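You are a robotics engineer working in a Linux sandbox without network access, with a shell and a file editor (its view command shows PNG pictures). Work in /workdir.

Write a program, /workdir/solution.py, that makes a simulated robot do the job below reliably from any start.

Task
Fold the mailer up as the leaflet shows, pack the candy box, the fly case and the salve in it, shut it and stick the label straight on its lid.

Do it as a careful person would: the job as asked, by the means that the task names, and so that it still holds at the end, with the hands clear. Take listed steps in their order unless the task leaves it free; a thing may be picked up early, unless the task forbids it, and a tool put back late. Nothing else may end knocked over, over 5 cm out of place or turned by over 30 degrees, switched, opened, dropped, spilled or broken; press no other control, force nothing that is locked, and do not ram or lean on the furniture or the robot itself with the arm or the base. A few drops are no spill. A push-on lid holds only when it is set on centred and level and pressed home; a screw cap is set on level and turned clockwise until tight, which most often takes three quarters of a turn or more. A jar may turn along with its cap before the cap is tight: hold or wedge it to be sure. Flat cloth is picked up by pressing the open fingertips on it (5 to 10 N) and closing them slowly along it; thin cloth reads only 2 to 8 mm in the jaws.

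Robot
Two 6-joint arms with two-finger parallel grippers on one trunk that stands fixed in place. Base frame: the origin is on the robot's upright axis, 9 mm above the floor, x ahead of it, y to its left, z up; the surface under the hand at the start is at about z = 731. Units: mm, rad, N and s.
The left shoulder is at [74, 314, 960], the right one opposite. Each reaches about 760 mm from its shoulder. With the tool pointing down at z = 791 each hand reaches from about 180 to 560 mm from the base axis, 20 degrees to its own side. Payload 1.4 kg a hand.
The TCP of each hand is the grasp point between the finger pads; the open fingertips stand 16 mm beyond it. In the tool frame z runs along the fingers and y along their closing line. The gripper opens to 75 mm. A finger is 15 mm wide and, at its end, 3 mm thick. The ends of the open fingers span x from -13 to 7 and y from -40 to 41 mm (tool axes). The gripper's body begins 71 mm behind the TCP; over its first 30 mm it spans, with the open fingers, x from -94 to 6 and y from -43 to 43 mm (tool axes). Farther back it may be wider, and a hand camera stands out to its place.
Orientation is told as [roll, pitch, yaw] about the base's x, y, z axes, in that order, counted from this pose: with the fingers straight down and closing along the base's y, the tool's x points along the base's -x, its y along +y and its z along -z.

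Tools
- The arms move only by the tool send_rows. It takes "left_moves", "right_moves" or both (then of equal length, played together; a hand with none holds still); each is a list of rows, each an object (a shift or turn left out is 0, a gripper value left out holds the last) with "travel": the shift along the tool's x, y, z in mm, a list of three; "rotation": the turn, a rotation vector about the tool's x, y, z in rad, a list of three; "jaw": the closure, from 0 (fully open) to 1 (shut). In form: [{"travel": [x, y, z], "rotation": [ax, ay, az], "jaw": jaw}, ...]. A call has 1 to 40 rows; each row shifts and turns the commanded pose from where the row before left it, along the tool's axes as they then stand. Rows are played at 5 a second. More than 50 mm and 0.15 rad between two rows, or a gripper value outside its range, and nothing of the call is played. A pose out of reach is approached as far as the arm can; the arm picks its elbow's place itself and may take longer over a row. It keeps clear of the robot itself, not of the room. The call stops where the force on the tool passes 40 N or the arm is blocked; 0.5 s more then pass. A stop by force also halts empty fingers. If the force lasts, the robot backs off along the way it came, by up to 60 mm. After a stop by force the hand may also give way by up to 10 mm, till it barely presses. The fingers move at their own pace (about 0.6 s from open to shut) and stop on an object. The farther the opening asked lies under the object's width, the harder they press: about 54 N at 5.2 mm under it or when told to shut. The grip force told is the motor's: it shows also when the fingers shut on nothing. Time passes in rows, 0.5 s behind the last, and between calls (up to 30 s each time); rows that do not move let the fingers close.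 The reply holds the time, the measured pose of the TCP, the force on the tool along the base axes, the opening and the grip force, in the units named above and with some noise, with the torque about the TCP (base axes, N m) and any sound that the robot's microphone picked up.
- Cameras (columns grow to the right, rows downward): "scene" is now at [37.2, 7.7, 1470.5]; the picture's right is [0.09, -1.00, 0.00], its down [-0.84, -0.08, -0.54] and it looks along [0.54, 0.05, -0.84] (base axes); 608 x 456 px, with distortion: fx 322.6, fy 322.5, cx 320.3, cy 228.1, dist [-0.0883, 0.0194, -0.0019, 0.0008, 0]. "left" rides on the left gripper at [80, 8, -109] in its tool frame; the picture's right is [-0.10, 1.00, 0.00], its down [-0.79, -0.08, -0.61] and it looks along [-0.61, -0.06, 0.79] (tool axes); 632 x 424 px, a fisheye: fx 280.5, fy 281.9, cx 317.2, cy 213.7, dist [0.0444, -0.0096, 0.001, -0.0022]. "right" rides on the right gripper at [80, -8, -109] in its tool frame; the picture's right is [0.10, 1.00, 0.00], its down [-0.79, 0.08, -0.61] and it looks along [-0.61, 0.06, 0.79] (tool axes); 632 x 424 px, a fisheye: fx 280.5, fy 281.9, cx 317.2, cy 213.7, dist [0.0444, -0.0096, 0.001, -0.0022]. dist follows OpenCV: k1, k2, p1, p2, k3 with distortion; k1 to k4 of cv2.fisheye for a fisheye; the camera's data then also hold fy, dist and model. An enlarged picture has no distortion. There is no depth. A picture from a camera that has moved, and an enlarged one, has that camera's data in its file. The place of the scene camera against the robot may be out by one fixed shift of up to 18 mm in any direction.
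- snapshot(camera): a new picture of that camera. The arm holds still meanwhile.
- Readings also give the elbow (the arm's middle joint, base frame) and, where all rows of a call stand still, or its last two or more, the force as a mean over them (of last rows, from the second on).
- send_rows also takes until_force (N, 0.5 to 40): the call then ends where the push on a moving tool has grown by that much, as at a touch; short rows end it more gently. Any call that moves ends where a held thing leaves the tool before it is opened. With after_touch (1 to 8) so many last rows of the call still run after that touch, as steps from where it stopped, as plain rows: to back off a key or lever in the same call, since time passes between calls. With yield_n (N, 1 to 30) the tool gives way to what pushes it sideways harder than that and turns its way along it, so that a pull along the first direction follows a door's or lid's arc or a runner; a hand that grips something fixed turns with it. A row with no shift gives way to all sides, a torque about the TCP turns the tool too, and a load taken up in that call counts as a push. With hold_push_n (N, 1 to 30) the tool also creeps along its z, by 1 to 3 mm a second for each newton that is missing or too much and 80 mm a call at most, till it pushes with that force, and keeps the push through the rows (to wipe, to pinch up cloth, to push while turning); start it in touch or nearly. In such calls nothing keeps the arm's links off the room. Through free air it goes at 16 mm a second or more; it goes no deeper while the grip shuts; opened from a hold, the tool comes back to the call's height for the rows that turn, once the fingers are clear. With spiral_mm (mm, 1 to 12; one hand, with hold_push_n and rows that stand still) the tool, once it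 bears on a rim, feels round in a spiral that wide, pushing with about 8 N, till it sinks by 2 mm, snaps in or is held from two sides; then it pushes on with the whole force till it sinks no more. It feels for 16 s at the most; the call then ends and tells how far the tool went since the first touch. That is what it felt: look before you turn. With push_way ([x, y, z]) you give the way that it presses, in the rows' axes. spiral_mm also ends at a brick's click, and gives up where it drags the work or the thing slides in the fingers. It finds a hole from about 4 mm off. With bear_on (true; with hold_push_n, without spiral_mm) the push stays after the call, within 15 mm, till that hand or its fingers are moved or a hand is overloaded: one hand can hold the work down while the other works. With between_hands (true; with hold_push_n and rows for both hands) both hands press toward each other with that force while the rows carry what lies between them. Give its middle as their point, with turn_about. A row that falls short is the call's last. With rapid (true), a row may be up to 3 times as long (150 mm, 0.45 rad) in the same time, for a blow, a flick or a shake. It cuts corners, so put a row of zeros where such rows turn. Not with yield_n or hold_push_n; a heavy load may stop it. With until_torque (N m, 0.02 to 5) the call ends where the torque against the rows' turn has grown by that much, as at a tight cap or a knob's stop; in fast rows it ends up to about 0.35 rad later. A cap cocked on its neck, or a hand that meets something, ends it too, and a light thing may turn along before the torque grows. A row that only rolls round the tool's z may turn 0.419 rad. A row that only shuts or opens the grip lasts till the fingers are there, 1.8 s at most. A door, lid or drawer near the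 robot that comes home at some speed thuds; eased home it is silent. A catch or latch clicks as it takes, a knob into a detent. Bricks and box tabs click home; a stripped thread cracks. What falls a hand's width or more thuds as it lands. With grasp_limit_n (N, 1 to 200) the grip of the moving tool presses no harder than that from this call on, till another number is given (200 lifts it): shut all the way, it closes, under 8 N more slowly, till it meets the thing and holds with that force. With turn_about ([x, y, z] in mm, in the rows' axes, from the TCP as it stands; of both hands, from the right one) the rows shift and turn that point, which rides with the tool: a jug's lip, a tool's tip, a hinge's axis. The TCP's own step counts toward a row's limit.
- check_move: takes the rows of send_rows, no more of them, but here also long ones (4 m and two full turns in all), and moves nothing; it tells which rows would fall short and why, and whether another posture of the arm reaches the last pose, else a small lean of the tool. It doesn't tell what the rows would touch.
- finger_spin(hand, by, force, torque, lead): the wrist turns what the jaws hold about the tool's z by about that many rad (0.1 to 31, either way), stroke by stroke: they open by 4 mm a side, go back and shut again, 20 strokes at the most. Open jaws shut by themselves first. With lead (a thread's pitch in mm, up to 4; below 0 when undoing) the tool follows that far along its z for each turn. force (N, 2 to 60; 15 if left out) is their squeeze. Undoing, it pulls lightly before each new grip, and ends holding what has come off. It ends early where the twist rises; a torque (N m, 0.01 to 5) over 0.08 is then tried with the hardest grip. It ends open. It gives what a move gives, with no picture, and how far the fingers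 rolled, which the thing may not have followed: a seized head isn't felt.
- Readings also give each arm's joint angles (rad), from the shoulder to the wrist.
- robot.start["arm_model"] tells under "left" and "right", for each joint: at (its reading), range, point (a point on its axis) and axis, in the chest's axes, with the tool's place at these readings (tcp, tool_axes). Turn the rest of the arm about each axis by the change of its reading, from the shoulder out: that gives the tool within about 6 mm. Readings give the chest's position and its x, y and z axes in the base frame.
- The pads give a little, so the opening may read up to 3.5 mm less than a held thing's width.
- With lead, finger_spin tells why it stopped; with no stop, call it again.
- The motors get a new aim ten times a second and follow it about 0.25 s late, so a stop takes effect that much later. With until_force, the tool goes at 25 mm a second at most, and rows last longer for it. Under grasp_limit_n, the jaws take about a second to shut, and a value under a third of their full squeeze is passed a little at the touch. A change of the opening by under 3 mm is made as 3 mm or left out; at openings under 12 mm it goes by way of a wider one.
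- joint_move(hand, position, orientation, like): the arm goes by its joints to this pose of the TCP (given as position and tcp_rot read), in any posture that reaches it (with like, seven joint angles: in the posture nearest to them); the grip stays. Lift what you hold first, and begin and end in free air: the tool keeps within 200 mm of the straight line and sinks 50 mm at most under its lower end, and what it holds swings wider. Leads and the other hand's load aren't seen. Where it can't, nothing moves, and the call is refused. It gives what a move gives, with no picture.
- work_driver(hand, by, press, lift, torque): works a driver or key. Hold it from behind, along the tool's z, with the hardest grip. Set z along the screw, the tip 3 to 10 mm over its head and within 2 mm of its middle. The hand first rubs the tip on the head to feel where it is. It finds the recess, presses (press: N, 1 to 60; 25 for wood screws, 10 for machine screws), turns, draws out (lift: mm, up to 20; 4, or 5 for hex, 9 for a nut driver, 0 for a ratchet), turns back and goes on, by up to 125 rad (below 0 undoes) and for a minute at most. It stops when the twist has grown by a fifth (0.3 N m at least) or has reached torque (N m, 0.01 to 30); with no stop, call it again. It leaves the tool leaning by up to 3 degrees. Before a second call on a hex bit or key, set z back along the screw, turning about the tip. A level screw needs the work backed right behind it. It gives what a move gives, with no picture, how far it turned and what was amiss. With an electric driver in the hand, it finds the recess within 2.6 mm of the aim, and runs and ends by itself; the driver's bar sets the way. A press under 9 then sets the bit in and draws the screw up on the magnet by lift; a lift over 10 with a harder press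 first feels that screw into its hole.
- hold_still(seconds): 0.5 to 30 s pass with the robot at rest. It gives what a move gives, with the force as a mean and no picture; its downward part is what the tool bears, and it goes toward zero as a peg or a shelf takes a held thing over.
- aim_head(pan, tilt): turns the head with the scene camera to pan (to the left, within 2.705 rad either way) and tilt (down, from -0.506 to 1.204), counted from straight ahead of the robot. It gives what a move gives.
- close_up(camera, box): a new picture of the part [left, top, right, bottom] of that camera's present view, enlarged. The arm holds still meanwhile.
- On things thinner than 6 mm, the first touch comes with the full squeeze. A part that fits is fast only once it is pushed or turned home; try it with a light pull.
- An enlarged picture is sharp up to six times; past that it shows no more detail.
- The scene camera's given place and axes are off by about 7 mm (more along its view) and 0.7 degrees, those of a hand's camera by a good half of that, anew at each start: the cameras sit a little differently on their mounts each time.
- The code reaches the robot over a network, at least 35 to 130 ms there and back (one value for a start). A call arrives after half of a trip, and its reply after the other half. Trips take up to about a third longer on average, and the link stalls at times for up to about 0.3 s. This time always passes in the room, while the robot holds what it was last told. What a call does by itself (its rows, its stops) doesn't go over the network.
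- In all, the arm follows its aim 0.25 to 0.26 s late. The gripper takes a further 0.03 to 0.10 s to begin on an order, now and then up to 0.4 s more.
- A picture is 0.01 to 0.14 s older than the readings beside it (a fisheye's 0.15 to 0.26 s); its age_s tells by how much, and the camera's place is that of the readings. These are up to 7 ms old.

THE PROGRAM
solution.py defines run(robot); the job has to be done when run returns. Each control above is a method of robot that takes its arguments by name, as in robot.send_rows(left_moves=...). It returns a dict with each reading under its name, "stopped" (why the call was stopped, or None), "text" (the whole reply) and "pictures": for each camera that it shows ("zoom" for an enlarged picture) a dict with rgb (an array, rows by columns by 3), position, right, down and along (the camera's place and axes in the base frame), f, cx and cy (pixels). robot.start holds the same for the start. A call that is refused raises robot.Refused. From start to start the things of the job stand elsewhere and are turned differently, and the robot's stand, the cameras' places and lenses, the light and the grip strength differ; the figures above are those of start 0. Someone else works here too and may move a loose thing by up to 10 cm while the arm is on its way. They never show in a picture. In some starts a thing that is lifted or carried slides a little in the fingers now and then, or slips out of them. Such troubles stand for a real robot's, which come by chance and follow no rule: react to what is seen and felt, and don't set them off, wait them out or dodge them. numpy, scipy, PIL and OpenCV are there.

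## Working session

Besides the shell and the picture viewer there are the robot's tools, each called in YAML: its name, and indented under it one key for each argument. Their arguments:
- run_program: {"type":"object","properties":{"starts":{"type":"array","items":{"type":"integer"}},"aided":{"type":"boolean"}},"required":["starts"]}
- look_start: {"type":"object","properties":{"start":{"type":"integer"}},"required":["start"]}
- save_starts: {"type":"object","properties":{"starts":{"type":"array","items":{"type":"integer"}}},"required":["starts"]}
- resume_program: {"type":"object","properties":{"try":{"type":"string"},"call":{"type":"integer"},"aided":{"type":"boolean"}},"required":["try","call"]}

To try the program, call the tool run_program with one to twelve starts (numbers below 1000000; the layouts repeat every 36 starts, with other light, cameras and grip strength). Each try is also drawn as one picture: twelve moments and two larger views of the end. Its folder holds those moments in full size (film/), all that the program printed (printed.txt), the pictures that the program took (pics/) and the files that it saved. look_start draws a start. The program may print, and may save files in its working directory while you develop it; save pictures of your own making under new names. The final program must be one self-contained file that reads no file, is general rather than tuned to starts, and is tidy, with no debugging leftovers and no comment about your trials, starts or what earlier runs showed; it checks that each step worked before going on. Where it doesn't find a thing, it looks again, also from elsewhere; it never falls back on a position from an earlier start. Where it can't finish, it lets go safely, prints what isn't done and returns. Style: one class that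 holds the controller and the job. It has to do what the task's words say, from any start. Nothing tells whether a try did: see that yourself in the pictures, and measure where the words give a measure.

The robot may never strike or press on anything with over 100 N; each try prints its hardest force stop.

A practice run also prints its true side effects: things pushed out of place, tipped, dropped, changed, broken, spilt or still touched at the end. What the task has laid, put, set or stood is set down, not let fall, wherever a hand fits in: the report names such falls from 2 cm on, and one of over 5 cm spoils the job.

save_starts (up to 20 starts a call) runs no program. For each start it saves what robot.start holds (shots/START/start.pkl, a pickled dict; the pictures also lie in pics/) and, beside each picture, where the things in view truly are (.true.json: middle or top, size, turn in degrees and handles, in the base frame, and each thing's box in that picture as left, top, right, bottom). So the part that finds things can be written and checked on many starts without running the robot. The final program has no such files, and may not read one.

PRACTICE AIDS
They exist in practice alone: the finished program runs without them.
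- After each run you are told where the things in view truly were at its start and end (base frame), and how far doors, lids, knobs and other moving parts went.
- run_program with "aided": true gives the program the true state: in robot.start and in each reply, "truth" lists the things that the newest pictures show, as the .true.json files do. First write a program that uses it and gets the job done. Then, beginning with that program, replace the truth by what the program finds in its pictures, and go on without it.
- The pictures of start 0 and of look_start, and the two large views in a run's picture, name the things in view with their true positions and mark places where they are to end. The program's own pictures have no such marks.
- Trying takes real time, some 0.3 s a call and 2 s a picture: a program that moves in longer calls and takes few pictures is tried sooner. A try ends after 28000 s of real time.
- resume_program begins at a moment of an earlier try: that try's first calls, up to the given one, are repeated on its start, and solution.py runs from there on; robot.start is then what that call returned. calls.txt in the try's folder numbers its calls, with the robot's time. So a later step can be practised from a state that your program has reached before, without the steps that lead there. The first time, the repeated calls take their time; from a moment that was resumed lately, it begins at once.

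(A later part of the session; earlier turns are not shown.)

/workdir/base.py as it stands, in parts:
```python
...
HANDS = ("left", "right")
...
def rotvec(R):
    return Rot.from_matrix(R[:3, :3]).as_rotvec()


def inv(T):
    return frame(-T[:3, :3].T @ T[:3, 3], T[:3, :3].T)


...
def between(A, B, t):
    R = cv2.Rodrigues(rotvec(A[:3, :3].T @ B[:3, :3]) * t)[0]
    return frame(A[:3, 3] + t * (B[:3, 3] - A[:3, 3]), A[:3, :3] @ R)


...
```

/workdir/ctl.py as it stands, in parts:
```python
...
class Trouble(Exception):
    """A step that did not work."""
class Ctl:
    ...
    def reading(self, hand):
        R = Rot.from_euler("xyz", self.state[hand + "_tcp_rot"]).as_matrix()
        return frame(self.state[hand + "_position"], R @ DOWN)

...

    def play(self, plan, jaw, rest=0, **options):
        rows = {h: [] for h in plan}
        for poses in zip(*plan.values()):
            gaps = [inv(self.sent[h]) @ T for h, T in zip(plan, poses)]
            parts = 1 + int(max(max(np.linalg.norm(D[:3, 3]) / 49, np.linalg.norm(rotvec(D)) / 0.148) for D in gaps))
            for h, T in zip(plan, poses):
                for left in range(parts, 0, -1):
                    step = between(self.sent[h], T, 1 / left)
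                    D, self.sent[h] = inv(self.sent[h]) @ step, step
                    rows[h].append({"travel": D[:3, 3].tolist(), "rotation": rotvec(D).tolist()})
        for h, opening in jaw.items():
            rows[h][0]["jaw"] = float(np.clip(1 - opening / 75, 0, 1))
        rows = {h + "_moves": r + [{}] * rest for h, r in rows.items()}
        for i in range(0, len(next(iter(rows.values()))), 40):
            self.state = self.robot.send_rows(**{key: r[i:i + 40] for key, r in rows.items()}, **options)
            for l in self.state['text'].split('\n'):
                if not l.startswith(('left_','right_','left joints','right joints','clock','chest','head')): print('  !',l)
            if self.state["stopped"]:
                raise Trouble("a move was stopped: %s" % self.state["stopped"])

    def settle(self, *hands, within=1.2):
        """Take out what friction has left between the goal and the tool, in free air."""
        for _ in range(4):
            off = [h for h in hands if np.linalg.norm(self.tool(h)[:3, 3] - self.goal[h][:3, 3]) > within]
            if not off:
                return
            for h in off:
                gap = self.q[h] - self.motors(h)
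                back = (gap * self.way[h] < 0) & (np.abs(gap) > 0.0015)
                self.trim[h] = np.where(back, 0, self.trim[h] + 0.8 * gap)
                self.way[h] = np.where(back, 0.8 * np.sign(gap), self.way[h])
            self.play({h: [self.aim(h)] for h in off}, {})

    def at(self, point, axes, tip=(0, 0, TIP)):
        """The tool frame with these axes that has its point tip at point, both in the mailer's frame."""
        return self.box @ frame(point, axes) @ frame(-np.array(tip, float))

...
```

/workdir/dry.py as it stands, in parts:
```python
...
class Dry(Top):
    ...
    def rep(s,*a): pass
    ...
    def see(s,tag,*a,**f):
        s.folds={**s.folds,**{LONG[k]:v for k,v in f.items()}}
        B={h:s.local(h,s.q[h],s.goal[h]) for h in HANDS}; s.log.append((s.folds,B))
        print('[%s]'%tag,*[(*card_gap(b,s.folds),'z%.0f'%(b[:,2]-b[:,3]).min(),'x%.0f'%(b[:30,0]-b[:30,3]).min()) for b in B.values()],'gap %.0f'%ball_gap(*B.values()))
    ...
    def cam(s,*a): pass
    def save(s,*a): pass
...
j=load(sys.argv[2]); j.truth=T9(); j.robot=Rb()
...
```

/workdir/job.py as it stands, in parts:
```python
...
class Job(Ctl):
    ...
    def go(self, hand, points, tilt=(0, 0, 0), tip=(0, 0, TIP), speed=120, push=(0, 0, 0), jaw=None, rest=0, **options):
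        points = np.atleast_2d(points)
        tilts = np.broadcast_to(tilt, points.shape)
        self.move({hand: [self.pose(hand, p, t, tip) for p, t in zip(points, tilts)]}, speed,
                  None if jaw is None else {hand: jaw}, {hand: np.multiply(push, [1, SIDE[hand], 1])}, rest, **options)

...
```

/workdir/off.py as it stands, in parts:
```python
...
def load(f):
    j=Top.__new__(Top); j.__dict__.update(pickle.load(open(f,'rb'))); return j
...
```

```bash
cd /workdir && cat dev.py mk.py dry.py off.py last.sh
```

```text
import pickle, time, base64, traceback
from PIL import Image
np.set_printoptions(precision=1,suppress=True,linewidth=200)
SHORT={'mailer front wall':'F','mailer back wall':'B','mailer lid':'lid','mailer tuck flap':'tuck'}
for _a,_b in (('left','L'),('right','R')):
    SHORT.update({f'mailer {_a} front ear':_b+'fe',f'mailer {_a} back ear':_b+'be',f'mailer {_a} outer wall':_b+'o',f'mailer {_a} wall top':_b+'t',f'mailer {_a} inner wall':_b+'i',f'mailer {_a} lid wing':_b+'w'})
class Count:
    def __init__(s,robot,n): s.r=robot; s.n=n; s.start=robot.start; s.Refused=robot.Refused
    def __getattr__(s,k):
        def f(**kw):
            s.n+=1; return getattr(s.r,k)(**kw)
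        return f
class Dev(Top):
    def save(s,name):
        d={k:v for k,v in s.__dict__.items() if k not in('robot','last')}
        d['scene']={k:v for k,v in s.scene.items() if k not in('green',)}; d['scene']['rgb']=np.zeros((456,608,0),np.uint8); d['n']=s.robot.n
        pickle.dump(d,open(name+'.state','wb')); print('SAVED',name,'call',s.robot.n)
    def see(s,tag,r=190,at=(30,0,30),**f):
        pic=s.look(put(s.box,at),r); Image.fromarray(pic['rgb']).save('v_%03d_%s.png'%(s.robot.n,tag))
        s.truth={t['name']:t for t in s.last.get('truth',[])}; m=s.truth.get('mailer',{})
        print('[%s] t=%.0f'%(tag,s.state['clock']),m.get('centre'),m.get('yaw'),m.get('tilt'),' '.join('%s=%.0f'%(v,s.truth[k]['now']) for k,v in SHORT.items() if k in s.truth and abs(s.truth[k]['now'])>0.6))
        return pic
    def best(s,*a,**k): pass
    def cam(s,h,tag):
        Image.fromarray(s.robot.snapshot(camera=h)['pictures'][h]['rgb']).save('v_%03d_%s.png'%(s.robot.n,tag))
    def rep(s,h,tag='',off=(0,0,16)):
        print('  ',tag,h,'tip',put(inv(s.box)@s.tool(h),off),'goal',put(inv(s.box)@s.goal[h],off),'F',np.array(s.state[h+'_wrist_force']),'w',s.state[h+'_gripper_width'],'dq',(1000*(s.motors(h)-inverse(s.arm[h],s.sent[h],s.q[h])[0])).round())
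def run(robot):
    if STATE:
        j=Dev.__new__(Dev); j.__dict__.update(pickle.loads(base64.b64decode(STATE))); j.robot=Count(robot,j.n)
    else: j=Dev(Count(robot,0))
    try: exp(j)
    except Exception: traceback.print_exc(); print(traceback.format_exc()); j.see('err')
    print(' '*3000)
def retrue(s):
    s.see('true'); m=s.truth['mailer']
    T=frame([*m['centre'][:2],0],turn([0,0,1],m['yaw']+90))
    if not hasattr(s,'W'): s.W=s.box@inv(T)
    s.box=s.W@T
Dev.retrue=retrue
import sys,base64,glob,pickle,os
# mk.py exp.py [statefile]
st=''
if len(sys.argv)>2:
    f=sys.argv[2]
    if not os.path.exists(f): f=sorted(glob.glob(f'runs/*{"_start"+sys.argv[3] if len(sys.argv)>3 else ""}/{f}.state'))[-1]
    b=open(f,'rb').read(); st=base64.b64encode(b).decode(); print('resume',f,'call',pickle.loads(b)['n'])
parts=[open(f).read() for f in ('base.py','card.py','vis.py','ctl.py')]
parts.append(open('job.py').read()+'\nTop=Job\n' if os.path.exists('job.py') else 'Top=Ctl\n')
open('solution.py','w').write('\n\n'.join(parts)+f'\nSTATE={st!r}\n'+open('dev.py').read()+open(sys.argv[1]).read())
# dry.py e.py state : run exp offline, no robot (reach and gap warnings; see(tag,F=..) gives the folds expected there)
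import sys,itertools
exec(open('off.py').read())
LONG={'F':'front','B':'back','lid':'lid','tuck':'tuck',**{a+k:b+' '+v for a,b in (('L','left'),('R','right')) for k,v in dict(fe='front ear',be='back ear',w='wing',o='outer',t='top',i='inner').items()}}
class T9(dict):
    def __missing__(s,k): return {'now':50}
class Dry(Top):
    truth=T9(); folds={}; log=[]; rows=0
    def play(s,plan,jaw,rest=0,**k): s.rows+=len(next(iter(plan.values())))+3+rest
    def rep(s,*a): pass
    def bend(s,hand,place,angles,tilt,tip=(0,0,16),**k): s.sweep(hand,place,angles,tilt,tip); s.rows+=3*len(angles); return 0
    def local(s,h,q,goal):
        b=arm_balls(s.arm[h],q); b=b[np.linalg.norm(b[:,:3]-put(goal,(0,0,16)),axis=1)>30]; b[:,:3]=put(inv(s.box),b[:,:3]); return b
    def see(s,tag,*a,**f):
        s.folds={**s.folds,**{LONG[k]:v for k,v in f.items()}}
        B={h:s.local(h,s.q[h],s.goal[h]) for h in HANDS}; s.log.append((s.folds,B))
        print('[%s]'%tag,*[(*card_gap(b,s.folds),'z%.0f'%(b[:,2]-b[:,3]).min(),'x%.0f'%(b[:30,0]-b[:30,3]).min()) for b in B.values()],'gap %.0f'%ball_gap(*B.values()))
    def best(s,h,n,xs,ys,yaws=range(-60,121,30),ins=(0,15,30,45),ahs=(0,12,24,36,48)):
        log=s.log[-n:]; fs=[{k:a.get(k,0)*(1-t)+b[k]*t for k in b} for (a,_),(b,_) in zip(log,log[1:]) for t in np.linspace(0,1,6)]
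        tree=cKDTree(np.vstack([cloud(f) for f in fs])); other=np.vstack([B[OTHER[h]] for _,B in log]); res=[]
        for x,y,*tilt in itertools.product(xs,ys,yaws,ins,ahs):
            g=s.pose(h,(x,y,1.5),tilt); q,m=s.solve(h,g,Q0[h])
            if m>1: continue
            b=s.local(h,q,g); c=(round((tree.query(b[:,:3])[0]-b[:,3]).min()),round(ball_gap(b,other)),round((b[:,2]-b[:,3]).min()))
            res.append((min(c[0],c[1]-12,c[2]+5),c,(x,y),tilt))
        for r in sorted(res)[::-1][:5]: print('   best',h,r)
    def cam(s,*a): pass
    def save(s,*a): pass
    def settle(s,*a,**k): pass
    def tool(s,h): return s.goal[h]
    def retrue(s,*a): pass
class Rb:
    def __getattr__(s,k): return lambda **kw: j.state
Top=Dry
j=load(sys.argv[2]); j.truth=T9(); j.robot=Rb()
exec(open(sys.argv[1]).read()); exp(j); print('time',j.rows/5)
import os,pickle,glob
for f in ('base.py','card.py','vis.py','ctl.py'): exec(open(f).read())
Top=Ctl
if os.path.exists('job.py'): exec(open('job.py').read()); Top=Job
np.set_printoptions(precision=2,suppress=True,linewidth=200)
def load(f):
    j=Top.__new__(Top); j.__dict__.update(pickle.load(open(f,'rb'))); return j
def card_gap(balls,folds,skip=()):
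    out={}
    for n,T in panel_frames(folds).items():
        if n in skip: continue
        P=put(inv(T),balls[:,:3]); poly=np.array(PANELS[n][3],np.float32)
        d=np.array([max(0,-cv2.pointPolygonTest(poly,(float(p[0]),float(p[1])),True)) for p in P])
        g=np.hypot(d,P[:,2])-balls[:,3]-1.5; out[n]=(round(g.min()),int(g.argmin()))
    n=min(out,key=out.get); return out[n][0],n,out[n][1]
Q0={'left':np.array([0.3,0.8,1.4,0.9,1.5,0.3]),'right':np.array([0.3,0.8,1.4,0.9,1.5,0.3])}
def balls_at(j,h,p,tilt):
    q,m=j.solve(h,j.pose(h,p,tilt),Q0[h]); b=arm_balls(j.arm[h],q); b[:,:3]=put(inv(j.box),b[:,:3]); return b,m
from scipy.spatial import cKDTree
import itertools
CL={}
def cloud(folds,skip=('base',)):
    o=[]
    for n,T in panel_frames(folds).items():
        if n in skip: continue
        poly=np.array(PANELS[n][3],np.float32)
        if n not in CL:
            g=[(x,y,0) for x in np.arange(-110,262,6.) for y in np.arange(-216,216,6.) if cv2.pointPolygonTest(poly,(x,y),False)>0]
            for a,b in zip(poly,np.roll(poly,1,0)): g+=[(*p,0) for p in np.linspace(a,b,2+int(np.linalg.norm(a-b)/4))]
            CL[n]=np.array(g)
        o.append(put(T,CL[n]))
    return np.vstack(o)
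def tilts(j,h,pts,folds,skip,yaws=range(-30,121,15),ins=(0,10,20,30,40,50),ahs=(0,10,20,30,40),n=6,near=45):
    tree=cKDTree(cloud(folds,skip)); res=[]
    for tilt in itertools.product(yaws,ins,ahs):
        c=[]
        for p in pts:
            b,m=balls_at(j,h,p,tilt); b=b[np.linalg.norm(b[:,:3]-p,axis=1)>near]
            c.append(-99 if m>1 else round(min((tree.query(b[:,:3])[0]-b[:,3]).min(),(b[:,2]-b[:,3]).min())))
        res.append((min(c),tilt,c))
    print(*sorted(res)[::-1][:n],sep='\n'); print()
#!/bin/bash
# last.sh [cols] [width]: print newest run's output, montage of v_ pictures into a.png
d=$(ls -d runs/* | tail -1); echo $d; grep -v '^ *$' $d/printed.txt | cut -c1-260
ls $d/v_*.png >/dev/null 2>&1 && python3 mont.py ${1:-3} ${2:-480} $d/v_*.png
```

```bash
cd /workdir && for r in 026 027 029 031 034 035; do echo "=== $r"; sed -n '/^def exp/,$p' runs/${r}_start29/solution.py; done; ls runs
```

```text
=== 026
def exp(j):
    L,R='left','right'
    j.find_blank(); j.retrue()
    for h in HANDS: j.calibrate(h)
    j.save('cal')
    j.slide(np.array([440+38.6,0]),-heading(j.box)); print(j.box[:3,3],heading(j.box)); j.see('slid')
    j.save('a')
    j.press(R,0,0,(60,40,5))
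    j.go(L,(0,220,120))
    j.lift_edge(L,-25,151.3,62.2); j.see('rel')
    j.fold_flap(L,-25,151.3,62.2,130,hold=3); j.see('fold')
    j.go(L,(-25,190,100)); j.see('rel')
    j.save('b')
=== 027
def exp(j):
    L,R='left','right'
    j.go(R,(0,0,30),(60,40,5))
    j.press(R,-72,0,(80,40,5))
    g=np.array([-15,161,33.])
    j.go(L,[g+(10,5,55),g],[(0,0,0),(0,0,-8)],jaw=60)
    j.go(L,g,(0,0,-8),jaw=0,rest=3); j.rep(L,'pinch'); j.see('pinch')
    an=steps(0,55,8)
    j.sweep(L,lambda a: put(across(-51.5,-a),g),an,[(0,0,a-8) for a in an],force=4,speed=60,rest=15); j.rep(L,'F'); j.rep(R); j.see('F')
    j.go(L,put(across(-51.5,-25),g),(0,0,17),speed=60)
    j.go(R,[(-72,0,4),(-60,0,60)],(80,40,5),speed=60)
    j.go(L,[g+(0,0,10),g],[(0,0,0),(0,0,-8)],speed=60); j.see('down')
    j.go(L,g,(0,0,-8),jaw=50)
    g=np.array([-20,161,33.])
    j.go(L,g,(0,0,50))
    j.press(R,72,0,(90,40,10))
    j.go(L,g,(0,0,50),jaw=0,rest=3); j.see('pinch')
    an=steps(0,48,8)
    j.sweep(L,lambda a: put(across(51.5,-a),g),an,[(0,0,50-a) for a in an],force=4,speed=60,rest=15); j.rep(L,'B'); j.rep(R); j.see('B')
    j.go(L,put(across(51.5,-22),g),(0,0,28),speed=60)
    j.go(R,[(72,0,4),(40,0,70)],(90,40,10),speed=60)
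    j.go(L,[g+(0,0,10),g],[(0,0,43),(0,0,50)],speed=60); j.see('down')
    j.go(L,g,(0,0,50),jaw=60)
    j.go(L,g+(-20,10,70),(0,0,20)); j.see('rel')
    j.save('a')
=== 029
def exp(j):
    L,R='left','right'
    j.go(R,(-115,80,90),(90,30,15))
    H=(25,25,8)
    j.go(L,(10,20,100),H,jaw=0)
    j.press(L,28,0,H); j.see('hold',F=25,B=20,Li=74)
    tilt=(90,25,15); Y=62
    def wall(a):
        o,z=polar(51.5,a,57.5,8); o2,z2=polar(51.5,a,44,5); t=np.clip((a-55)/25,0,1)
        return (1-t)*np.array([-o,Y,max(z-12,9)])+t*np.array([-o2,Y,z2])
    def way(a): return (np.sin(np.radians(max(a,55))),0,np.cos(np.radians(max(a,55))))
    j.go(R,[(-120,Y,30),(-118,Y,9)],tilt)
    j.bend(R,wall,steps(20,80),tilt,way=way); j.see('F80',F=80)
    j.bend(R,wall,steps(80,150),tilt,way=way,force=5); j.wait(5); j.see('F150',F=150)
    j.go(R,[wall(a) for a in steps(150,60)]+[(-95,Y,100)],tilt); j.see('rel',F=88)
    j.best(L,4,(15,30),(0,15))
    j.save('a')
    j.retrue()
    j.go(L,(25,0,20),H); H=(5,8,26)
    j.press(L,0,20,H)
    def lid(a): return put(across(51.5,a),(228,55,-22))
    def tl(a): return (0,45,np.interp(a,[20,60,140],[32,28,0]))
    j.go(R,[(60,140,150),lid(20)+(0,45,60),lid(17)+(0,45,0),lid(17)],tl(20)); j.see('under')
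    an=steps(17,84)
    j.bend(R,lid,an,[tl(a) for a in an],force=1.5,most=4); j.wait(3); j.see('B1',B=80)
    an=steps(84,40)
    j.sweep(R,lid,an,[tl(a) for a in an]); j.see('rel',B=45)
    j.best(L,3,(-15,0,15,30),(0,25,50))
    g=np.array([-15,165,33.])
    j.go(L,[(0,20,10),(-10,50,100)],H)
    j.retrue()
    j.go(L,[g+(-15,15,60),g],(0,15,20),jaw=50)
    j.go(L,g,(0,15,20),jaw=0,rest=3)
    an=steps(40,142)
    j.bend(R,lid,an,[tl(a) for a in an],force=1.5,most=4); j.wait(5); j.see('B2',B=138,lid=8)
    an=steps(142,70)
    j.sweep(R,lid,an,[tl(a) for a in an],speed=120); j.see('rel',B=82)
    j.go(R,lid(70)+(0,90,0),tl(70))
    j.save('b')
=== 031
def exp(j):
    L,R='left','right'
    def tl(a): return (0,45,np.interp(a,[20,60,140],[32,28,0]))
    def lid(a,x=228,y=55): return put(across(51.5,a),(x,y,-np.interp(a,[20,120],[20,6])))
    j.go(R,lid(68),tl(68))
    an=steps(68,138)
    j.bend(R,lid,an,[tl(a) for a in an],force=1,most=2); j.see('B2',120,F=85,B=132,lid=6,Li=75)
    xs=np.array([190,160,130,112,100]); t2=(0,30,5)
    j.go(R,[lid(134,x,50) for x in xs],t2,speed=50,push=[(0,0,-320/(x-51.5)) for x in xs]); j.rep(R); j.see('slid',120,B=132,lid=0)
    j.bend(R,lambda a: lid(a,100,50),[142,152],t2,force=7,most=14,way=lambda a:(-0.3,0,-1)); j.wait(6); j.see('B3',120,B=145)
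    j.go(R,[lid(134,x,50) for x in (100,130,170,228)],t2,speed=80); j.see('back',120,B=130)
    an=steps(134,78)
    j.sweep(R,lid,an,[tl(a) for a in an],speed=120); j.see('rel',120,B=86,lid=0)
    j.go(R,[lid(78)+(0,60,0),(0,110,180)],tl(78))
    j.go(L,(-15,165,33),(0,15,20),jaw=50); j.go(L,(-30,180,100),(0,15,20))
    j.retrue()
    H=(0,14,33)
    j.go(R,(-20,40,110),H)
    j.press(R,15,33,H)
    j.save('a')
    def arc(e,r=37):
        c,s=np.cos(np.radians(e)),np.sin(np.radians(e))
        return np.array([53-r*s+5*c,90+r*c+10*max(s,0),np.interp(e,[20,70],[11,20])])
    def way(e): return (arc(e+1)-arc(e))*(1,1,0)
    def tb(e): return (120,np.interp(e,[0,90],[35,25]),np.interp(e,[0,90],[27,22]))
    j.go(L,[(20,170,100),(72,160,75),(82,128,11)],tb(0),jaw=0); j.see('behind',130)
    an=[0,20,40,60]
    j.bend(L,arc,an,[tb(e) for e in an],force=1,most=5); j.see('b60',130,Lbe=60)
    an=steps(60,152,24)
    j.bend(L,arc,an,[tb(e) for e in an],force=1.5,most=4); j.wait(4); j.see('b150',130,Lbe=150)
    j.go(L,[(6,75,24),(-2,110,30),(0,125,75)],tb(90)); j.see('rel',130,Lbe=88)
    tf=(90,32,20); arcf=lambda e: arc(e)*(-1,1,1)
    def tf(e): return (90,32,np.interp(e,[50,110],[20,3]))
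    j.go(L,[(-90,150,75),(-75,128,11)],tf(0)); j.see('behind',130)
    an=[0,20,40,60]
    j.bend(L,arcf,an,[tf(e) for e in an],force=1,most=5); j.see('f60',130,Lfe=60)
    an=steps(60,152,24)
    j.bend(L,arcf,an,[tf(e) for e in an],force=1.5,most=4); j.wait(4); j.see('f150',130,Lfe=150)
    j.go(L,[(-6,75,24),(0,75,80),(0,135,95)],tf(150)); j.see('rel',130,Lfe=88)
    j.save('b')
=== 034
def exp(j):
    L,R='left','right'
    S=lambda t,**f: (j.rep(L),j.see(t,110,(0,70,40),**f))
    def chain(lo,ab,r,off=0):
        lo,ab=np.radians([lo,ab])
        return np.array([0,93.3+62*np.cos(lo)+r*np.cos(ab)+off*np.sin(ab),62*np.sin(lo)+r*np.sin(ab)-off*np.cos(ab)])
    g=chain(0,75,38)
    j.go(L,[g+(-20,15,60),g],(0,15,20),jaw=50)
    j.go(L,g,(0,15,20),jaw=0,rest=3)
    an=steps(0,94,20)
    j.bend(L,lambda a: chain(a,min(75+a/3,90),38),an,[(0,max(15-a/3,0),22) for a in an],force=3,most=5); j.wait(4); S('pull',Lo=90,Li=0)
    j.go(L,chain(55,80,38),(0,10,22)); j.go(L,chain(55,80,38),(0,10,22),jaw=30)
    j.go(L,[chain(55,80,80),chain(55,80,80)+(0,50,0)],(0,15,25)); S('rel',Lo=50,Li=30)
    j.save('a')
    j.go(L,chain(50,75,40,14),(0,15,28),(0,-27,16),jaw=54)
    for lo,ga,r,w,ti in [(60,35,38,54,15),(80,45,38,54,15),(92,55,40,54,15),(92,80,43,54,15),(92,100,45,54,15),(92,120,46,48,10),(91,135,46,40,5),(90,150,46,30,0)]:
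        j.go(L,chain(lo,lo+ga,r,4),(0,ti,28),(0,-w/2,16),speed=50,jaw=w); S('r%d_%d'%(lo,ga),Lo=lo,Li=ga)
    j.save('b'); j.cam(L,'c')
    j.go(L,(0,89.5,18),(0,0,28),speed=30,jaw=0,rest=8); S('sq'); j.cam(L,'c')
    j.go(L,(0,89.5,18),(0,0,28),jaw=35,rest=3); S('open'); j.cam(L,'c')
    j.save('c')
=== 035
def exp(j):
    L,R='left','right'
    S=lambda t,**f: (j.rep(L),j.see(t,110,(0,70,40),**f))
    j.go(L,(0,89.5,22),(0,0,28),speed=30,jaw=0,rest=8); S('sq')
    j.go(R,[(15,45,15),(-10,60,100),(-30,200,120)],(0,22,33))
    for t in (0,-10,-20,-30,-38):
        j.go(L,(3,89.5,26),(0,t,28),speed=30,push=(0,0,-12),rest=3); S('t%d'%t)
    j.cam(L,'c')
    j.go(L,(3,89.5,26),(0,-20,28),speed=100,jaw=50,rest=3); S('open'); j.cam(L,'c')
    j.go(L,(3,89.5,26),(0,0,28)); S('open')
    j.save('a')
003_start6
004_start6
005_start1
005_start4
005_start9
006_start1
007_start1
008_start1
009_start1
010_start1
011_start1
012_start1
013_start1
014_start1
015_start1
016_start1
017_start1
018_start1
019_start1
020_start1
021_start1
022_start1
023_start1
024_start1
025_start1
026_start29
027_start29
028_start29
029_start29
030_start29
031_start29
032_start29
033_start29
034_start29
035_start29
```

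```bash
cd /workdir && ls runs/034_start29 runs/035_start29; grep -v '^ *$' runs/034_start29/printed.txt | cut -c1-220; python3 -c "
import json,glob
d=json.load(open(glob.glob('shots/29/pics/*scene*.true.json')[0]))
for t in (d if isinstance(d,list) else d['things']): print(t)
" | cut -c1-420
```

```text
runs/034_start29:
a.state
b.state
c.state
calls.txt
film
film.png
pics
printed.txt
solution.py
v_223_pull.png
v_227_rel.png
v_230_r60_35.png
v_232_r80_45.png
v_234_r92_55.png
v_236_r92_80.png
v_238_r92_100.png
v_240_r92_120.png
v_242_r91_135.png
v_244_r90_150.png
v_245_c.png
v_247_sq.png
v_248_c.png
v_250_open.png
v_251_c.png

runs/035_start29:
a.state
calls.txt
film
film.png
pics
printed.txt
solution.py
v_253_sq.png
v_256_t0.png
v_258_t-10.png
v_260_t-20.png
v_262_t-30.png
v_264_t-38.png
v_265_c.png
v_267_open.png
v_268_c.png
v_270_open.png
    bend 19 f=3.0 lag 0.6 [0.8 2.5 0.6]
    bend 38 f=3.1 lag -1.6 [-0.5  0.8  3.2]
    bend 56 f=2.9 lag -1.3 [0.3 0.2 2.8]
    bend 75 f=2.7 lag -0.5 [1.1 0.1 2.3]
    bend 94 f=2.6 lag 3.0 [-0.6  2.9  1.4]
    bend 94 f=3.1 lag 1.8 [0.7 1.6 2.3]
    left tip [  1.3  90.5 102.4] goal [-0.  89.  99.8] F [-0.6  3.6  1.3] w 2.2 dq [-19. -13.   7.  44.  41. -22.]
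[pull] t=322 [422.0, 2.0, 734.0] -87.0 0 F=77 B=77 Lfe=97 Lbe=96 Lo=92 Lt=1 Li=-3 Rbe=-10
    left tip [ -0.9 194.4 130.5] goal [  0.  192.8 129.6] F [ 2.8 -0.2 -0.1] w 29.9 dq [  1.  10. -12.   1.   7.   4.]
[rel] t=326 [422.0, 2.0, 734.0] -87.0 0 F=77 B=77 lid=-2 Lt=3 Li=24 Rfe=-7 Rbe=-10
SAVED a call 227
    left tip [ -1.9 153.1  82.5] goal [ -0.  151.1  84.9] F [-2.3  2.6  0.3] w 54.0 dq [ -7. -11.  14. -10.  -8. -13.]
[r60_35] t=329 [422.0, 2.0, 734.0] -87.0 0 F=77 B=77 Lfe=90 Lbe=87 Lo=60 Lt=4 Li=29 Rbe=-10
    left tip [ -1.3 112.9  87.4] goal [ -0.  111.6  87.5] F [-3.3  3.   1.1] w 54.0 dq [ -3. -16.  12.  -5.  -2. -10.]
[r80_45] t=331 [422.0, 2.0, 734.0] -87.0 0 F=77 B=77 Lfe=90 Lbe=87 Lo=81 Lt=6 Li=39 Rbe=-10
    left tip [ 1.1 87.7 80.8] goal [-0.  85.8 80.1] F [-4.2  4.2  0.1] w 54.0 dq [ -5. -14.   5.  17.   2.  -9.]
[r92_55] t=332 [422.0, 2.0, 734.0] -87.0 0 F=77 B=77 Lfe=90 Lbe=90 Lo=90 Lt=8 Li=52 Rbe=-10
    left tip [ 1.8 76.8 66.5] goal [-0.  75.2 64.9] F [-2.4  2.2  2.4] w 54.0 dq [ -8. -15.   2.  21.  -3. -11.]
[r92_80] t=334 [422.0, 2.0, 734.0] -87.0 0 F=77 B=77 Lfe=90 Lbe=90 Lo=90 Lt=12 Li=73 Rbe=-10
    left tip [ 2.7 72.1 54. ] goal [-0.  72.4 49.5] F [-0.2  0.5  3.1] w 54.0 dq [ -6. -23. -12.  12.  -4. -11.]
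[r92_100] t=335 [422.0, 2.0, 734.0] -87.0 0 F=77 B=77 Lfe=90 Lbe=90 Lo=90 Lt=13 Li=89 Rbe=-10
    left tip [ 3.6 70.3 42.6] goal [-0.  73.6 36.8] F [-3.1  1.5  1.5] w 48.2 dq [ -6. -26.  11. -25. -16.   4.]
[r92_120] t=336 [422.0, 2.0, 734.0] -87.0 0 F=77 B=77 Lfe=90 Lbe=90 Lo=90 Lt=14 Li=104 Rbe=-10
    left tip [ 4.1 76.8 35.7] goal [-0.  77.3 29.9] F [0.4 0.7 1.9] w 39.6 dq [ -3. -23.  -0.  -1.   6.   7.]
[r91_135] t=338 [422.0, 2.0, 734.0] -87.0 0 F=77 B=77 Lfe=89 Lbe=89 Lo=89 Lt=12 Li=124 Rbe=-10
    left tip [ 4.1 78.4 32.8] goal [-0.  81.8 24.2] F [-4.3  2.5  3.6] w 29.9 dq [ -1. -33.   8. -14.  -1.  11.]
[r90_150] t=339 [422.0, 2.0, 734.0] -87.0 0 F=77 B=77 Lfe=90 Lbe=90 Lo=90 Lt=14 Li=130 Rbe=-10
SAVED b call 244
    left tip [ 5.3 89.8 30.6] goal [-0.  89.5 18. ] F [0.  0.  7.6] w 7.9 dq [  5. -38. -26.  43.  30.  11.]
[sq] t=342 [422.0, 2.0, 734.0] -87.0 0 F=78 B=77 Lfe=90 Lbe=90 Lo=90 Lt=56 Li=124 Rbe=-10
    left tip [ 5.8 84.5 26.9] goal [-0.  89.5 18. ] F [-0.9 -0.9  3.4] w 35.3 dq [  6. -30. -17.   8.   8.  11.]
[open] t=344 [422.0, 2.0, 734.0] -87.0 0 F=78 B=77 Lfe=89 Lbe=89 Lo=89 Lt=40 Li=113 Rbe=-10
SAVED c call 251
{'name': 'mailer', 'centre': [408.0, -18.0, 734.0], 'size': [186.0, 103.0, 3.0], 'yaw': -73.0, 'tilt': 0, 'foot_top_z': [732.0, 735.0], 'box': [290, 264, 362, 312]}
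{'name': 'candy box', 'centre': [336.0, 391.0, 741.0], 'size': [80.0, 48.0, 17.0], 'yaw': 1.0, 'tilt': 0, 'foot_top_z': [732.0, 749.0], 'box': [167, 294, 194, 325]}
{'name': 'mailer inside', 'top': [412.0, -16.0, 735.0], 'size': [142.0, 76.0], 'yaw': -73.0}
{'name': 'fly case', 'centre': [482.0, 298.0, 741.0], 'size': [95.0, 36.0, 17.0], 'yaw': -116.0, 'tilt': 0, 'foot_top_z': [732.0, 749.0], 'box': [214, 255, 239, 276]}
{'name': 'salve', 'centre': [434.0, 437.0, 741.0], 'size': [49.0, 49.0, 17.0], 'yaw': -89.0, 'tilt': 0, 'foot_top_z': [732.0, 749.0], 'box': [172, 279, 184, 286]}
{'name': 'label', 'centre': [574.0, -238.0, 807.0], 'size': [60.0, 75.0, 0.0], 'yaw': -118.0, 'tilt': 0, 'foot_top_z': [807.0, 808.0], 'box': [383, 214, 409, 238]}
{'name': 'mailer left inner wall', 'centre': [354.0, 161.0, 734.0], 'handles': [[348.0, 181.0, 734.0]], 'moves': 'turns', 'axis': [0.96, 0.29, 0.0], 'pivot': [362.0, 134.0, 734.0], 'now': -0.0, 'shut_open': [90.0, 0.0], 'box': [250, 286, 276, 323]}
{'name': 'mailer left wall top', 'centre': [363.0, 131.0, 734.0], 'moves': 'turns', 'axis': [0.96, 0.29, 0.0], 'pivot': [364.0, 127.0, 734.0], 'now': -0.0, 'shut_open': [90.0, 0.0], 'box': [269, 286, 278, 318]}
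{'name': 'mailer left outer wall', 'centre': [372.0, 100.0, 734.0], 'moves': 'turns', 'axis': [0.96, 0.29, 0.0], 'pivot': [381.0, 72.0, 734.0], 'now': -0.0, 'shut_open': [90.0, 0.0], 'box': [270, 280, 299, 319]}
{'name': 'mailer left front ear', 'centre': [300.0, 67.0, 734.0], 'handles': [[298.0, 84.0, 734.0]], 'moves': 'turns', 'axis': [0.96, 0.29, 0.0], 'pivot': [304.0, 45.0, 734.0], 'now': -0.0, 'shut_open': [90.0, 0.0], 'box': [285, 312, 306, 333]}
{'name': 'mailer left back ear', 'centre': [451.0, 113.0, 734.0], 'handles': [[442.0, 128.0, 734.0]], 'moves': 'turns', 'axis': [0.96, 0.29, 0.0], 'pivot': [459.0, 92.0, 734.0], 'now': 0.0, 'shut_open': [90.0, 0.0], 'box': [273, 264, 291, 283]}
{'name': 'mailer left lid wing', 'centre': [531.0, 128.0, 734.0], 'handles': [[535.0, 150.0, 734.0]], 'moves': 'turns', 'axis': [0.96, 0.29, 0.0], 'pivot': [535.0, 107.0, 734.0], 'now': 0.0, 'shut_open': [90.0, 0.0], 'box': [269, 240, 289, 263]}
{'name': 'mailer right front ear', 'centre': [365.0, -148.0, 734.0], 'handles': [[373.0, -163.0, 734.0]], 'moves': 'turns', 'axis': [-0.96, -0.29, 0.0], 'pivot': [356.0, -127.0, 734.0], 'now': -0.0, 'shut_open': [90.0, 0.0], 'box': [362, 290, 381, 311]}
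{'name': 'mailer right inner wall', 'centre': [462.0, -196.0, 734.0], 'handles': [[468.0, -216.0, 734.0]], 'moves': 'turns', 'axis': [-0.96, -0.29, 0.0], 'pivot': [454.0, -169.0, 734.0], 'now': -0.0, 'shut_open': [90.0, 0.0], 'box': [368, 254, 398, 286]}
{'name': 'mailer right wall top', 'centre': [453.0, -166.0, 734.0], 'moves': 'turns', 'axis': [-0.96, -0.29, 0.0], 'pivot': [452.0, -162.0, 734.0], 'now': -0.0, 'shut_open': [90.0, 0.0], 'box': [367, 259, 383, 286]}
{'name': 'mailer front wall', 'centre': [331.0, -41.0, 734.0], 'moves': 'turns', 'axis': [-0.29, 0.96, 0.0], 'pivot': [359.0, -33.0, 734.0], 'now': 0.0, 'shut_open': [90.0, 0.0], 'box': [301, 293, 369, 332]}
```

```bash
cd /workdir && cat mont.py && python3 mont.py 2 760 runs/034_start29/v_247_sq.png runs/034_start29/v_248_c.png runs/034_start29/v_250_open.png runs/034_start29/v_251_c.png
```

```text
import sys
from PIL import Image
def mont(fs,cols=3,out='/workdir/a.png',w=608):
    ims=[Image.open(f).convert('RGB') for f in fs]
    h=int(w*0.75)
    im=Image.new('RGB',(w*cols,h*((len(ims)+cols-1)//cols)))
    for i,x in enumerate(ims):
        s=min(w/x.width,h/x.height); im.paste(x.resize((int(x.width*s),int(x.height*s)),Image.LANCZOS),(w*(i%cols),h*(i//cols)))
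    im.save(out)
if __name__=='__main__': mont(sys.argv[3:],int(sys.argv[1]),w=int(sys.argv[2]))
```

View /workdir/a.png

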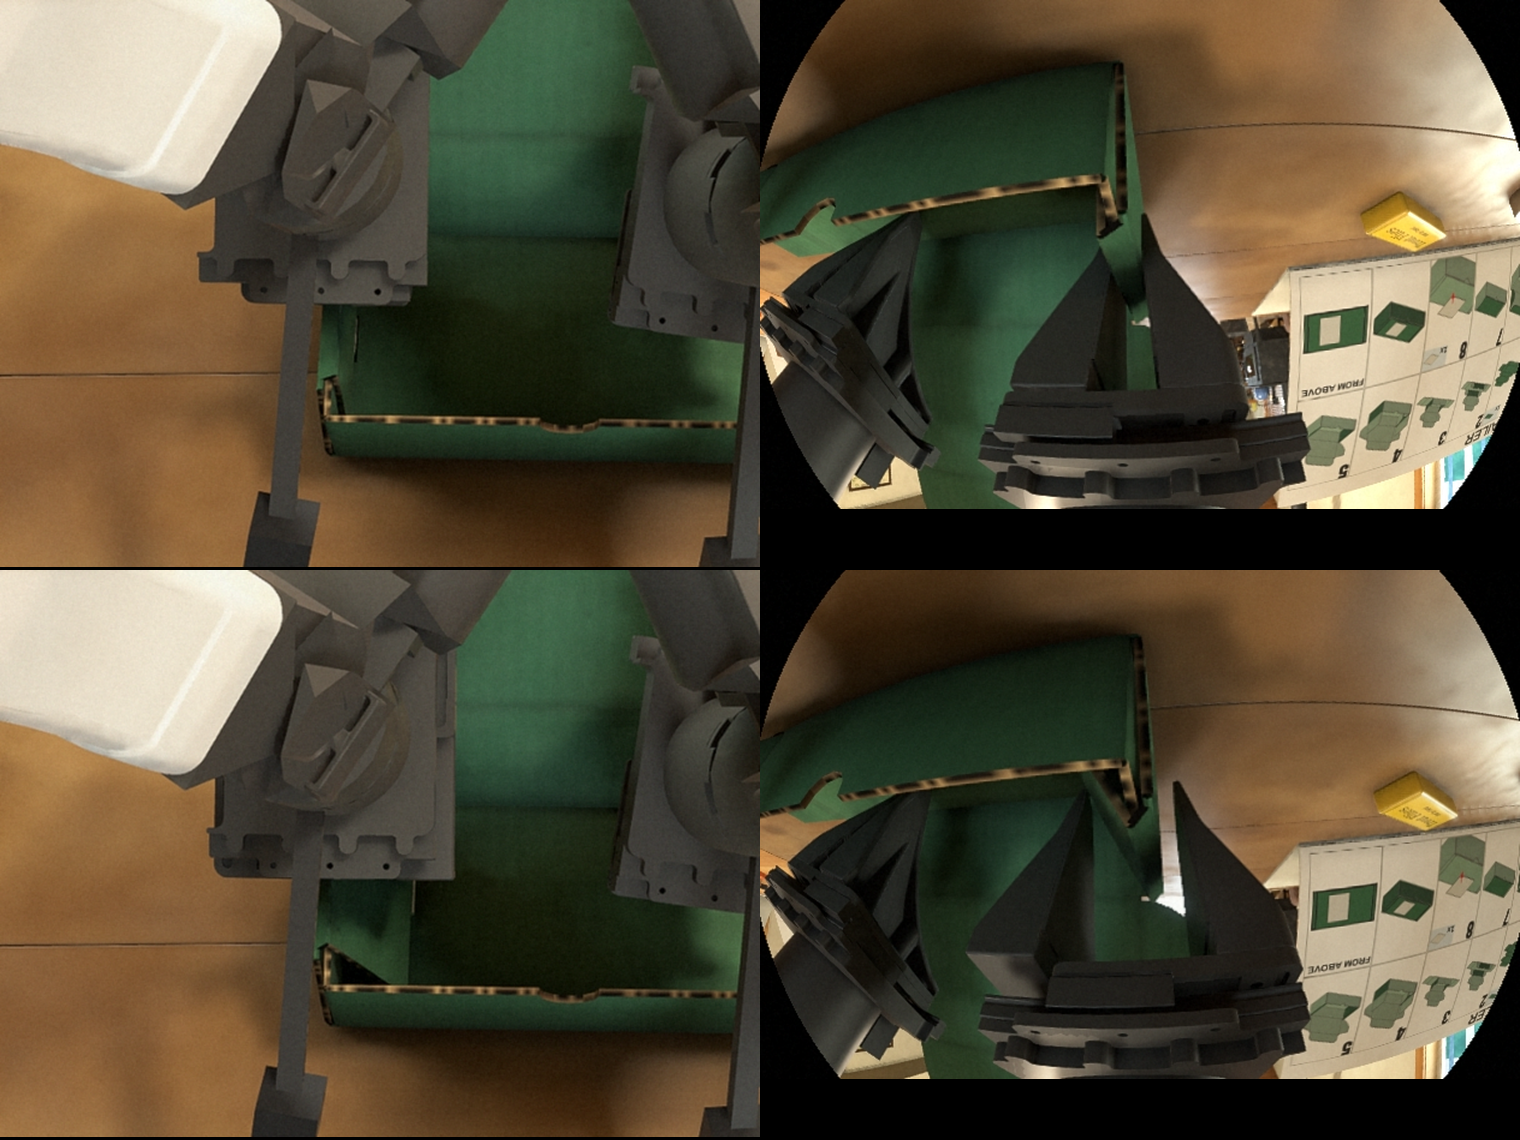

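```bash
cd /workdir && cat > e.py <<'EOF'
def exp(j):
    L,R='left','right'
    S=lambda t,**f: (j.rep(L),j.see(t,110,(0,70,40),**f))
    j.go(L,(10,88,24),(0,0,35),speed=40,jaw=16,rest=3); S('loose',F=77,B=77,Lo=90,Lt=60,Li=120)
    j.go(L,(32,89,18),(0,0,50),speed=40,rest=3); S('lean')
    for f in (8,16,24):
        j.go(L,(32,89,9),(0,0,50),speed=20,push=(0,0,-f),rest=5); S('p%d'%f)
    j.cam(L,'c'); j.cam(R,'d')
    j.go(L,(32,89,9),(0,0,50),speed=20,push=(0,0,-24),jaw=0,rest=8); S('sq')
    j.cam(L,'c'); j.cam(R,'d')
    j.go(L,(32,89,18),(0,0,50),jaw=35,rest=3); S('open'); j.cam(R,'d')
    j.save('a')
EOF
python3 dry.py e.py runs/034_start29/c.state && python3 mk.py e.py runs/034_start29/c.state
```

```text
[loose] (-10, 'left top', 15, 'z47', 'x-157') (11, 'front', 21, 'z15', 'x-158') gap 25
[lean] (-9, 'left inner', 15, 'z18', 'x-146') (11, 'front', 21, 'z15', 'x-158') gap 35
[p8] (-9, 'left top', 14, 'z8', 'x-149') (11, 'front', 21, 'z15', 'x-158') gap 35
[p16] (-10, 'left top', 14, 'z6', 'x-154') (11, 'front', 21, 'z15', 'x-158') gap 38
[p24] (-12, 'left top', 21, 'z4', 'x-157') (11, 'front', 21, 'z15', 'x-158') gap 39
[sq] (-11, 'left top', 21, 'z3', 'x-156') (11, 'front', 21, 'z15', 'x-158') gap 39
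[open] (-9, 'left inner', 11, 'z18', 'x-146') (11, 'front', 21, 'z15', 'x-158') gap 35
time 13.0
resume runs/034_start29/c.state call 251
```

resume_program:
  try: "034_start29"
  call: 251
  aided: true

```text
start 29: the program ran to its end; ended at 346 s after 2 calls; force stops 0; side effects: gift mailer left side is still touched; gift mailer left inner is still touched; picture: runs/036_start29/film.png
truly, at the start (base frame, mm): mailer middle [408.0, -18.0, 734.0], turned -73.0 degrees; candy box middle [336.0, 391.0, 741.0], turned 1.0 degrees; mailer inside top [412.0, -16.0, 735.0], turned -73.0 degrees; fly case middle [482.0, 298.0, 741.0], turned -116.0 degrees; salve middle [434.0, 437.0, 741.0], turned -89.0 degrees; label middle [574.0, -238.0, 807.0], turned -118.0 degrees; mailer left inner wall middle [354.0, 161.0, 734.0], turned to -0.0 degrees (shut 90.0, open 0.0); mailer left wall top middle [363.0, 131.0, 734.0], turned to -0.0 degrees (shut 90.0, open 0.0); mailer left outer wall middle [372.0, 100.0, 734.0], turned to -0.0 degrees (shut 90.0, open 0.0); mailer left front ear middle [300.0, 67.0, 734.0], turned to -0.0 degrees (shut 90.0, open 0.0); mailer left back ear middle [451.0, 113.0, 734.0], turned to 0.0 degrees (shut 90.0, open 0.0); mailer left lid wing middle [531.0, 128.0, 734.0], turned to 0.0 degrees (shut 90.0, open 0.0); mailer right front ear middle [365.0, -148.0, 734.0], turned to -0.0 degrees (shut 90.0, open 0.0); mailer right inner wall middle [462.0, -196.0, 734.0], turned to -0.0 degrees (shut 90.0, open 0.0); mailer right wall top middle [453.0, -166.0, 734.0], turned to -0.0 degrees (shut 90.0, open 0.0); mailer front wall middle [331.0, -41.0, 734.0], turned to 0.0 degrees (shut 90.0, open 0.0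)
truly, at the end (base frame, mm): mailer middle [423.0, 2.0, 734.0], turned -87.0 degrees; candy box middle [336.0, 391.0, 741.0], turned 1.0 degrees; mailer inside top [427.0, 3.0, 735.0], turned -87.0 degrees; fly case middle [482.0, 298.0, 741.0], turned -116.0 degrees; salve middle [434.0, 437.0, 741.0], turned -89.0 degrees; label middle [574.0, -238.0, 807.0], turned -118.0 degrees; mailer left inner wall middle [418.0, 85.0, 768.0], turned to 121.7 degrees (shut 90.0, open 0.0); mailer left outer wall middle [417.0, 95.0, 763.0], turned to 90.4 degrees (shut 90.0, open 0.0); mailer left wall top middle [417.0, 92.0, 794.0], turned to 47.5 degrees (shut 90.0, open 0.0); mailer left front ear middle [382.0, 90.0, 765.0], turned to 89.9 degrees (shut 90.0, open 0.0); mailer left back ear middle [453.0, 94.0, 765.0], turned to 89.9 degrees (shut 90.0, open 0.0); mailer back wall middle [480.0, 6.0, 762.0], turned to 77.5 degrees (shut 90.0, open 0.0); mailer front wall middle [365.0, -1.0, 762.0], turned to 77.9 degrees (shut 90.0, open 0.0); mailer right outer wall middle [429.0, -120.0, 734.0], turned to 0.1 degrees (shut 90.0, open 0.0); mailer right back ear middle [490.0, -106.0, 760.0], turned to -9.8 degrees (shut 90.0, open 0.0); mailer left lid wing middle [493.0, 110.0, 839.0], turned to 0.1 degrees (shut 90.0, open 0.0)
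truly, parts that move: mailer left inner wall turns from 90 (shut) to 0 (open) degrees: -0 at the start, -0 to 121.7 on the way, 121.7 at the end; mailer left wall top turns from 90 (shut) to 0 (open) degrees: -0 at the start, -0 to 47.5 on the way, 47.5 at the end; mailer left outer wall turns from 90 (shut) to 0 (open) degrees: -0 at the start, -0 to 90.4 on the way, 90.4 at the end; mailer left front ear turns from 90 (shut) to 0 (open) degrees: -0 at the start, -0 to 89.9 on the way, 89.9 at the end; mailer left back ear turns from 90 (shut) to 0 (open) degrees: 0 at the start, 0 to 89.9 on the way, 89.9 at the end; mailer left lid wing turns from 90 (shut) to 0 (open) degrees: 0 at the start, 0 to 0.1 on the way, 0.1 at the end; mailer right front ear turns from 90 (shut) to 0 (open) degrees: -0 at the start, -0 to -0 on the way, -0 at the end; mailer right inner wall turns from 90 (shut) to 0 (open) degrees: -0 at the start, -0 to -0 on the way, -0 at the end
```

```bash
cd /workdir && ./last.sh >/dev/null; d=$(ls -d runs/*|tail -1); python3 mont.py 3 620 $d/v_*_[cd].png $d/v_*open.png
```

```text
Traceback (most recent call last):
  File "/workdir/mont.py", line 10, in <module>
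    if __name__=='__main__': mont(sys.argv[3:],int(sys.argv[1]),w=int(sys.argv[2]))
                             ~~~~^^^^^^^^^^^^^^^^^^^^^^^^^^^^^^^^^^^^^^^^^^^^^^^^^^
  File "/workdir/mont.py", line 4, in mont
    ims=[Image.open(f).convert('RGB') for f in fs]
         ~~~~~~~~~~^^^
FileNotFoundError: [Errno 2] No such file or directory: 'runs/036_start29/v_*_[cd].png'
```

View /workdir/a.png

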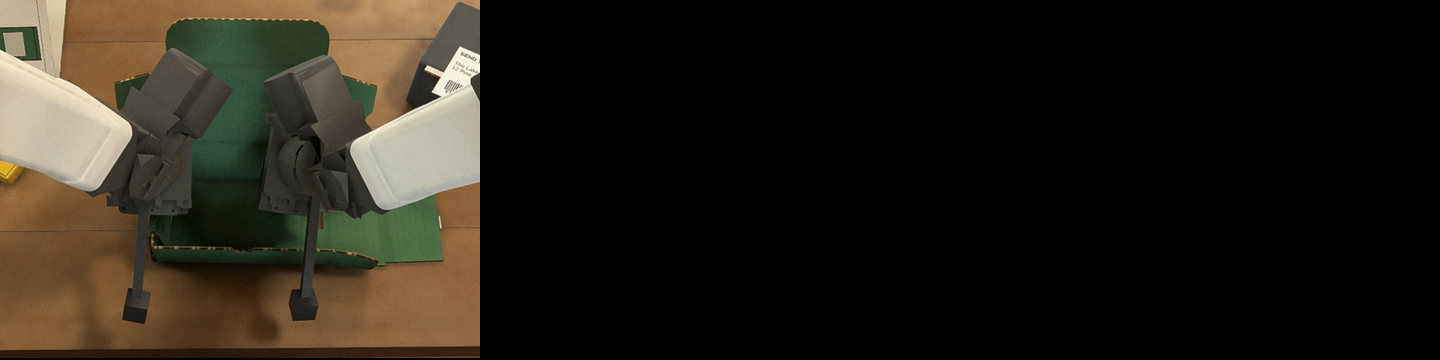

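```bash
cd /workdir && ./last.sh | tail -20
```

```text
<run_path>.Trouble: a move was stopped: stopped in row 4 (left hand): the held thing left the tool; the commanded pose is now the measured one
Traceback (most recent call last):
  File "solution.py", line 683, in run
    try: exp(j)
         ~~~^^^
  File "solution.py", line 695, in exp
    j.go(L,(10,88,24),(0,0,35),speed=40,jaw=16,rest=3); S('loose',F=77,B=77,Lo=90,Lt=60,Li=120)
    ~~~~^^^^^^^^^^^^^^^^^^^^^^^^^^^^^^^^^^^^^^^^^^^^^^
  File "solution.py", line 558, in go
    self.move({hand: [self.pose(hand, p, t, tip) for p, t in zip(points, tilts)]}, speed,
    ~~~~~~~~~^^^^^^^^^^^^^^^^^^^^^^^^^^^^^^^^^^^^^^^^^^^^^^^^^^^^^^^^^^^^^^^^^^^^^^^^^^^^
  File "solution.py", line 381, in move
    self.play(plan, jaw, rest, **options)
    ~~~~~~~~~^^^^^^^^^^^^^^^^^^^^^^^^^^^^
  File "solution.py", line 407, in play
    raise Trouble("a move was stopped: %s" % self.state["stopped"])
<run_path>.Trouble: a move was stopped: stopped in row 4 (left hand): the held thing left the tool; the commanded pose is now the measured one
[err] t=346 [423.0, 2.0, 734.0] -87.0 0 F=78 B=78 Lfe=90 Lbe=90 Lo=90 Lt=48 Li=122 Rbe=-10
```

```bash
cd /workdir && python3 - <<'EOF'
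s=open('ctl.py').read()
a=s.index("    def play(self"); b=s.index("    def settle(self")
s=s[:a]+'''    def play(self, plan, jaw, rest=0, **options):
        """Send the rows that lead through the planned poses; go on where card merely slid off a finger."""
        for _ in range(6):
            rows, origins = {h: [] for h in plan}, []
            for index, poses in enumerate(zip(*plan.values())):
                gaps = [inv(self.sent[h]) @ T for h, T in zip(plan, poses)]
                parts = 1 + int(max(max(np.linalg.norm(D[:3, 3]) / 49, np.linalg.norm(rotvec(D)) / 0.148) for D in gaps))
                origins += [index] * parts
                for h, T in zip(plan, poses):
                    for left in range(parts, 0, -1):
                        step = between(self.sent[h], T, 1 / left)
                        D, self.sent[h] = inv(self.sent[h]) @ step, step
                        rows[h].append({"travel": D[:3, 3].tolist(), "rotation": rotvec(D).tolist()})
            for h, opening in jaw.items():
                rows[h][0]["jaw"] = float(np.clip(1 - opening / 75, 0, 1))
            rows = {h + "_moves": r + [{}] * rest for h, r in rows.items()}
            origins += origins[-1:] * rest
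            for first in range(0, len(origins), 40):
                self.state = self.robot.send_rows(**{key: r[first:first + 40] for key, r in rows.items()}, **options)
                for l in self.state['text'].split('\\n'):
                    if not l.startswith(('left_','right_','left joints','right joints','clock','chest','head')): print('  !',l)
                if self.state["stopped"]:
                    break
            else:
                return
            why = self.state["stopped"]
            print('  forces',[self.state[h+'_wrist_force'] for h in HANDS])
            self.sent.update({h: self.reading(h) for h in plan})
            if "left the tool" not in why:
                break
            row = first + int(re.search(r"row (\\d+)|$", why).group(1) or 1)
            plan = {h: poses[origins[min(row, len(origins)) - 1]:] for h, poses in plan.items()}
        raise Trouble("a move was stopped: " + why)

'''+s[b:]
open('ctl.py','w').write(s)
s=open('base.py').read()
open('base.py','w').write('import re\n\n'+s)
EOF
sed -i 's/S=lambda t,\*\*f: (j.rep(L),/S=lambda t,**f: (j.rep(L),j.rep(R),/' e.py; python3 mk.py e.py runs/034_start29/c.state
```

```text
resume runs/034_start29/c.state call 251
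```

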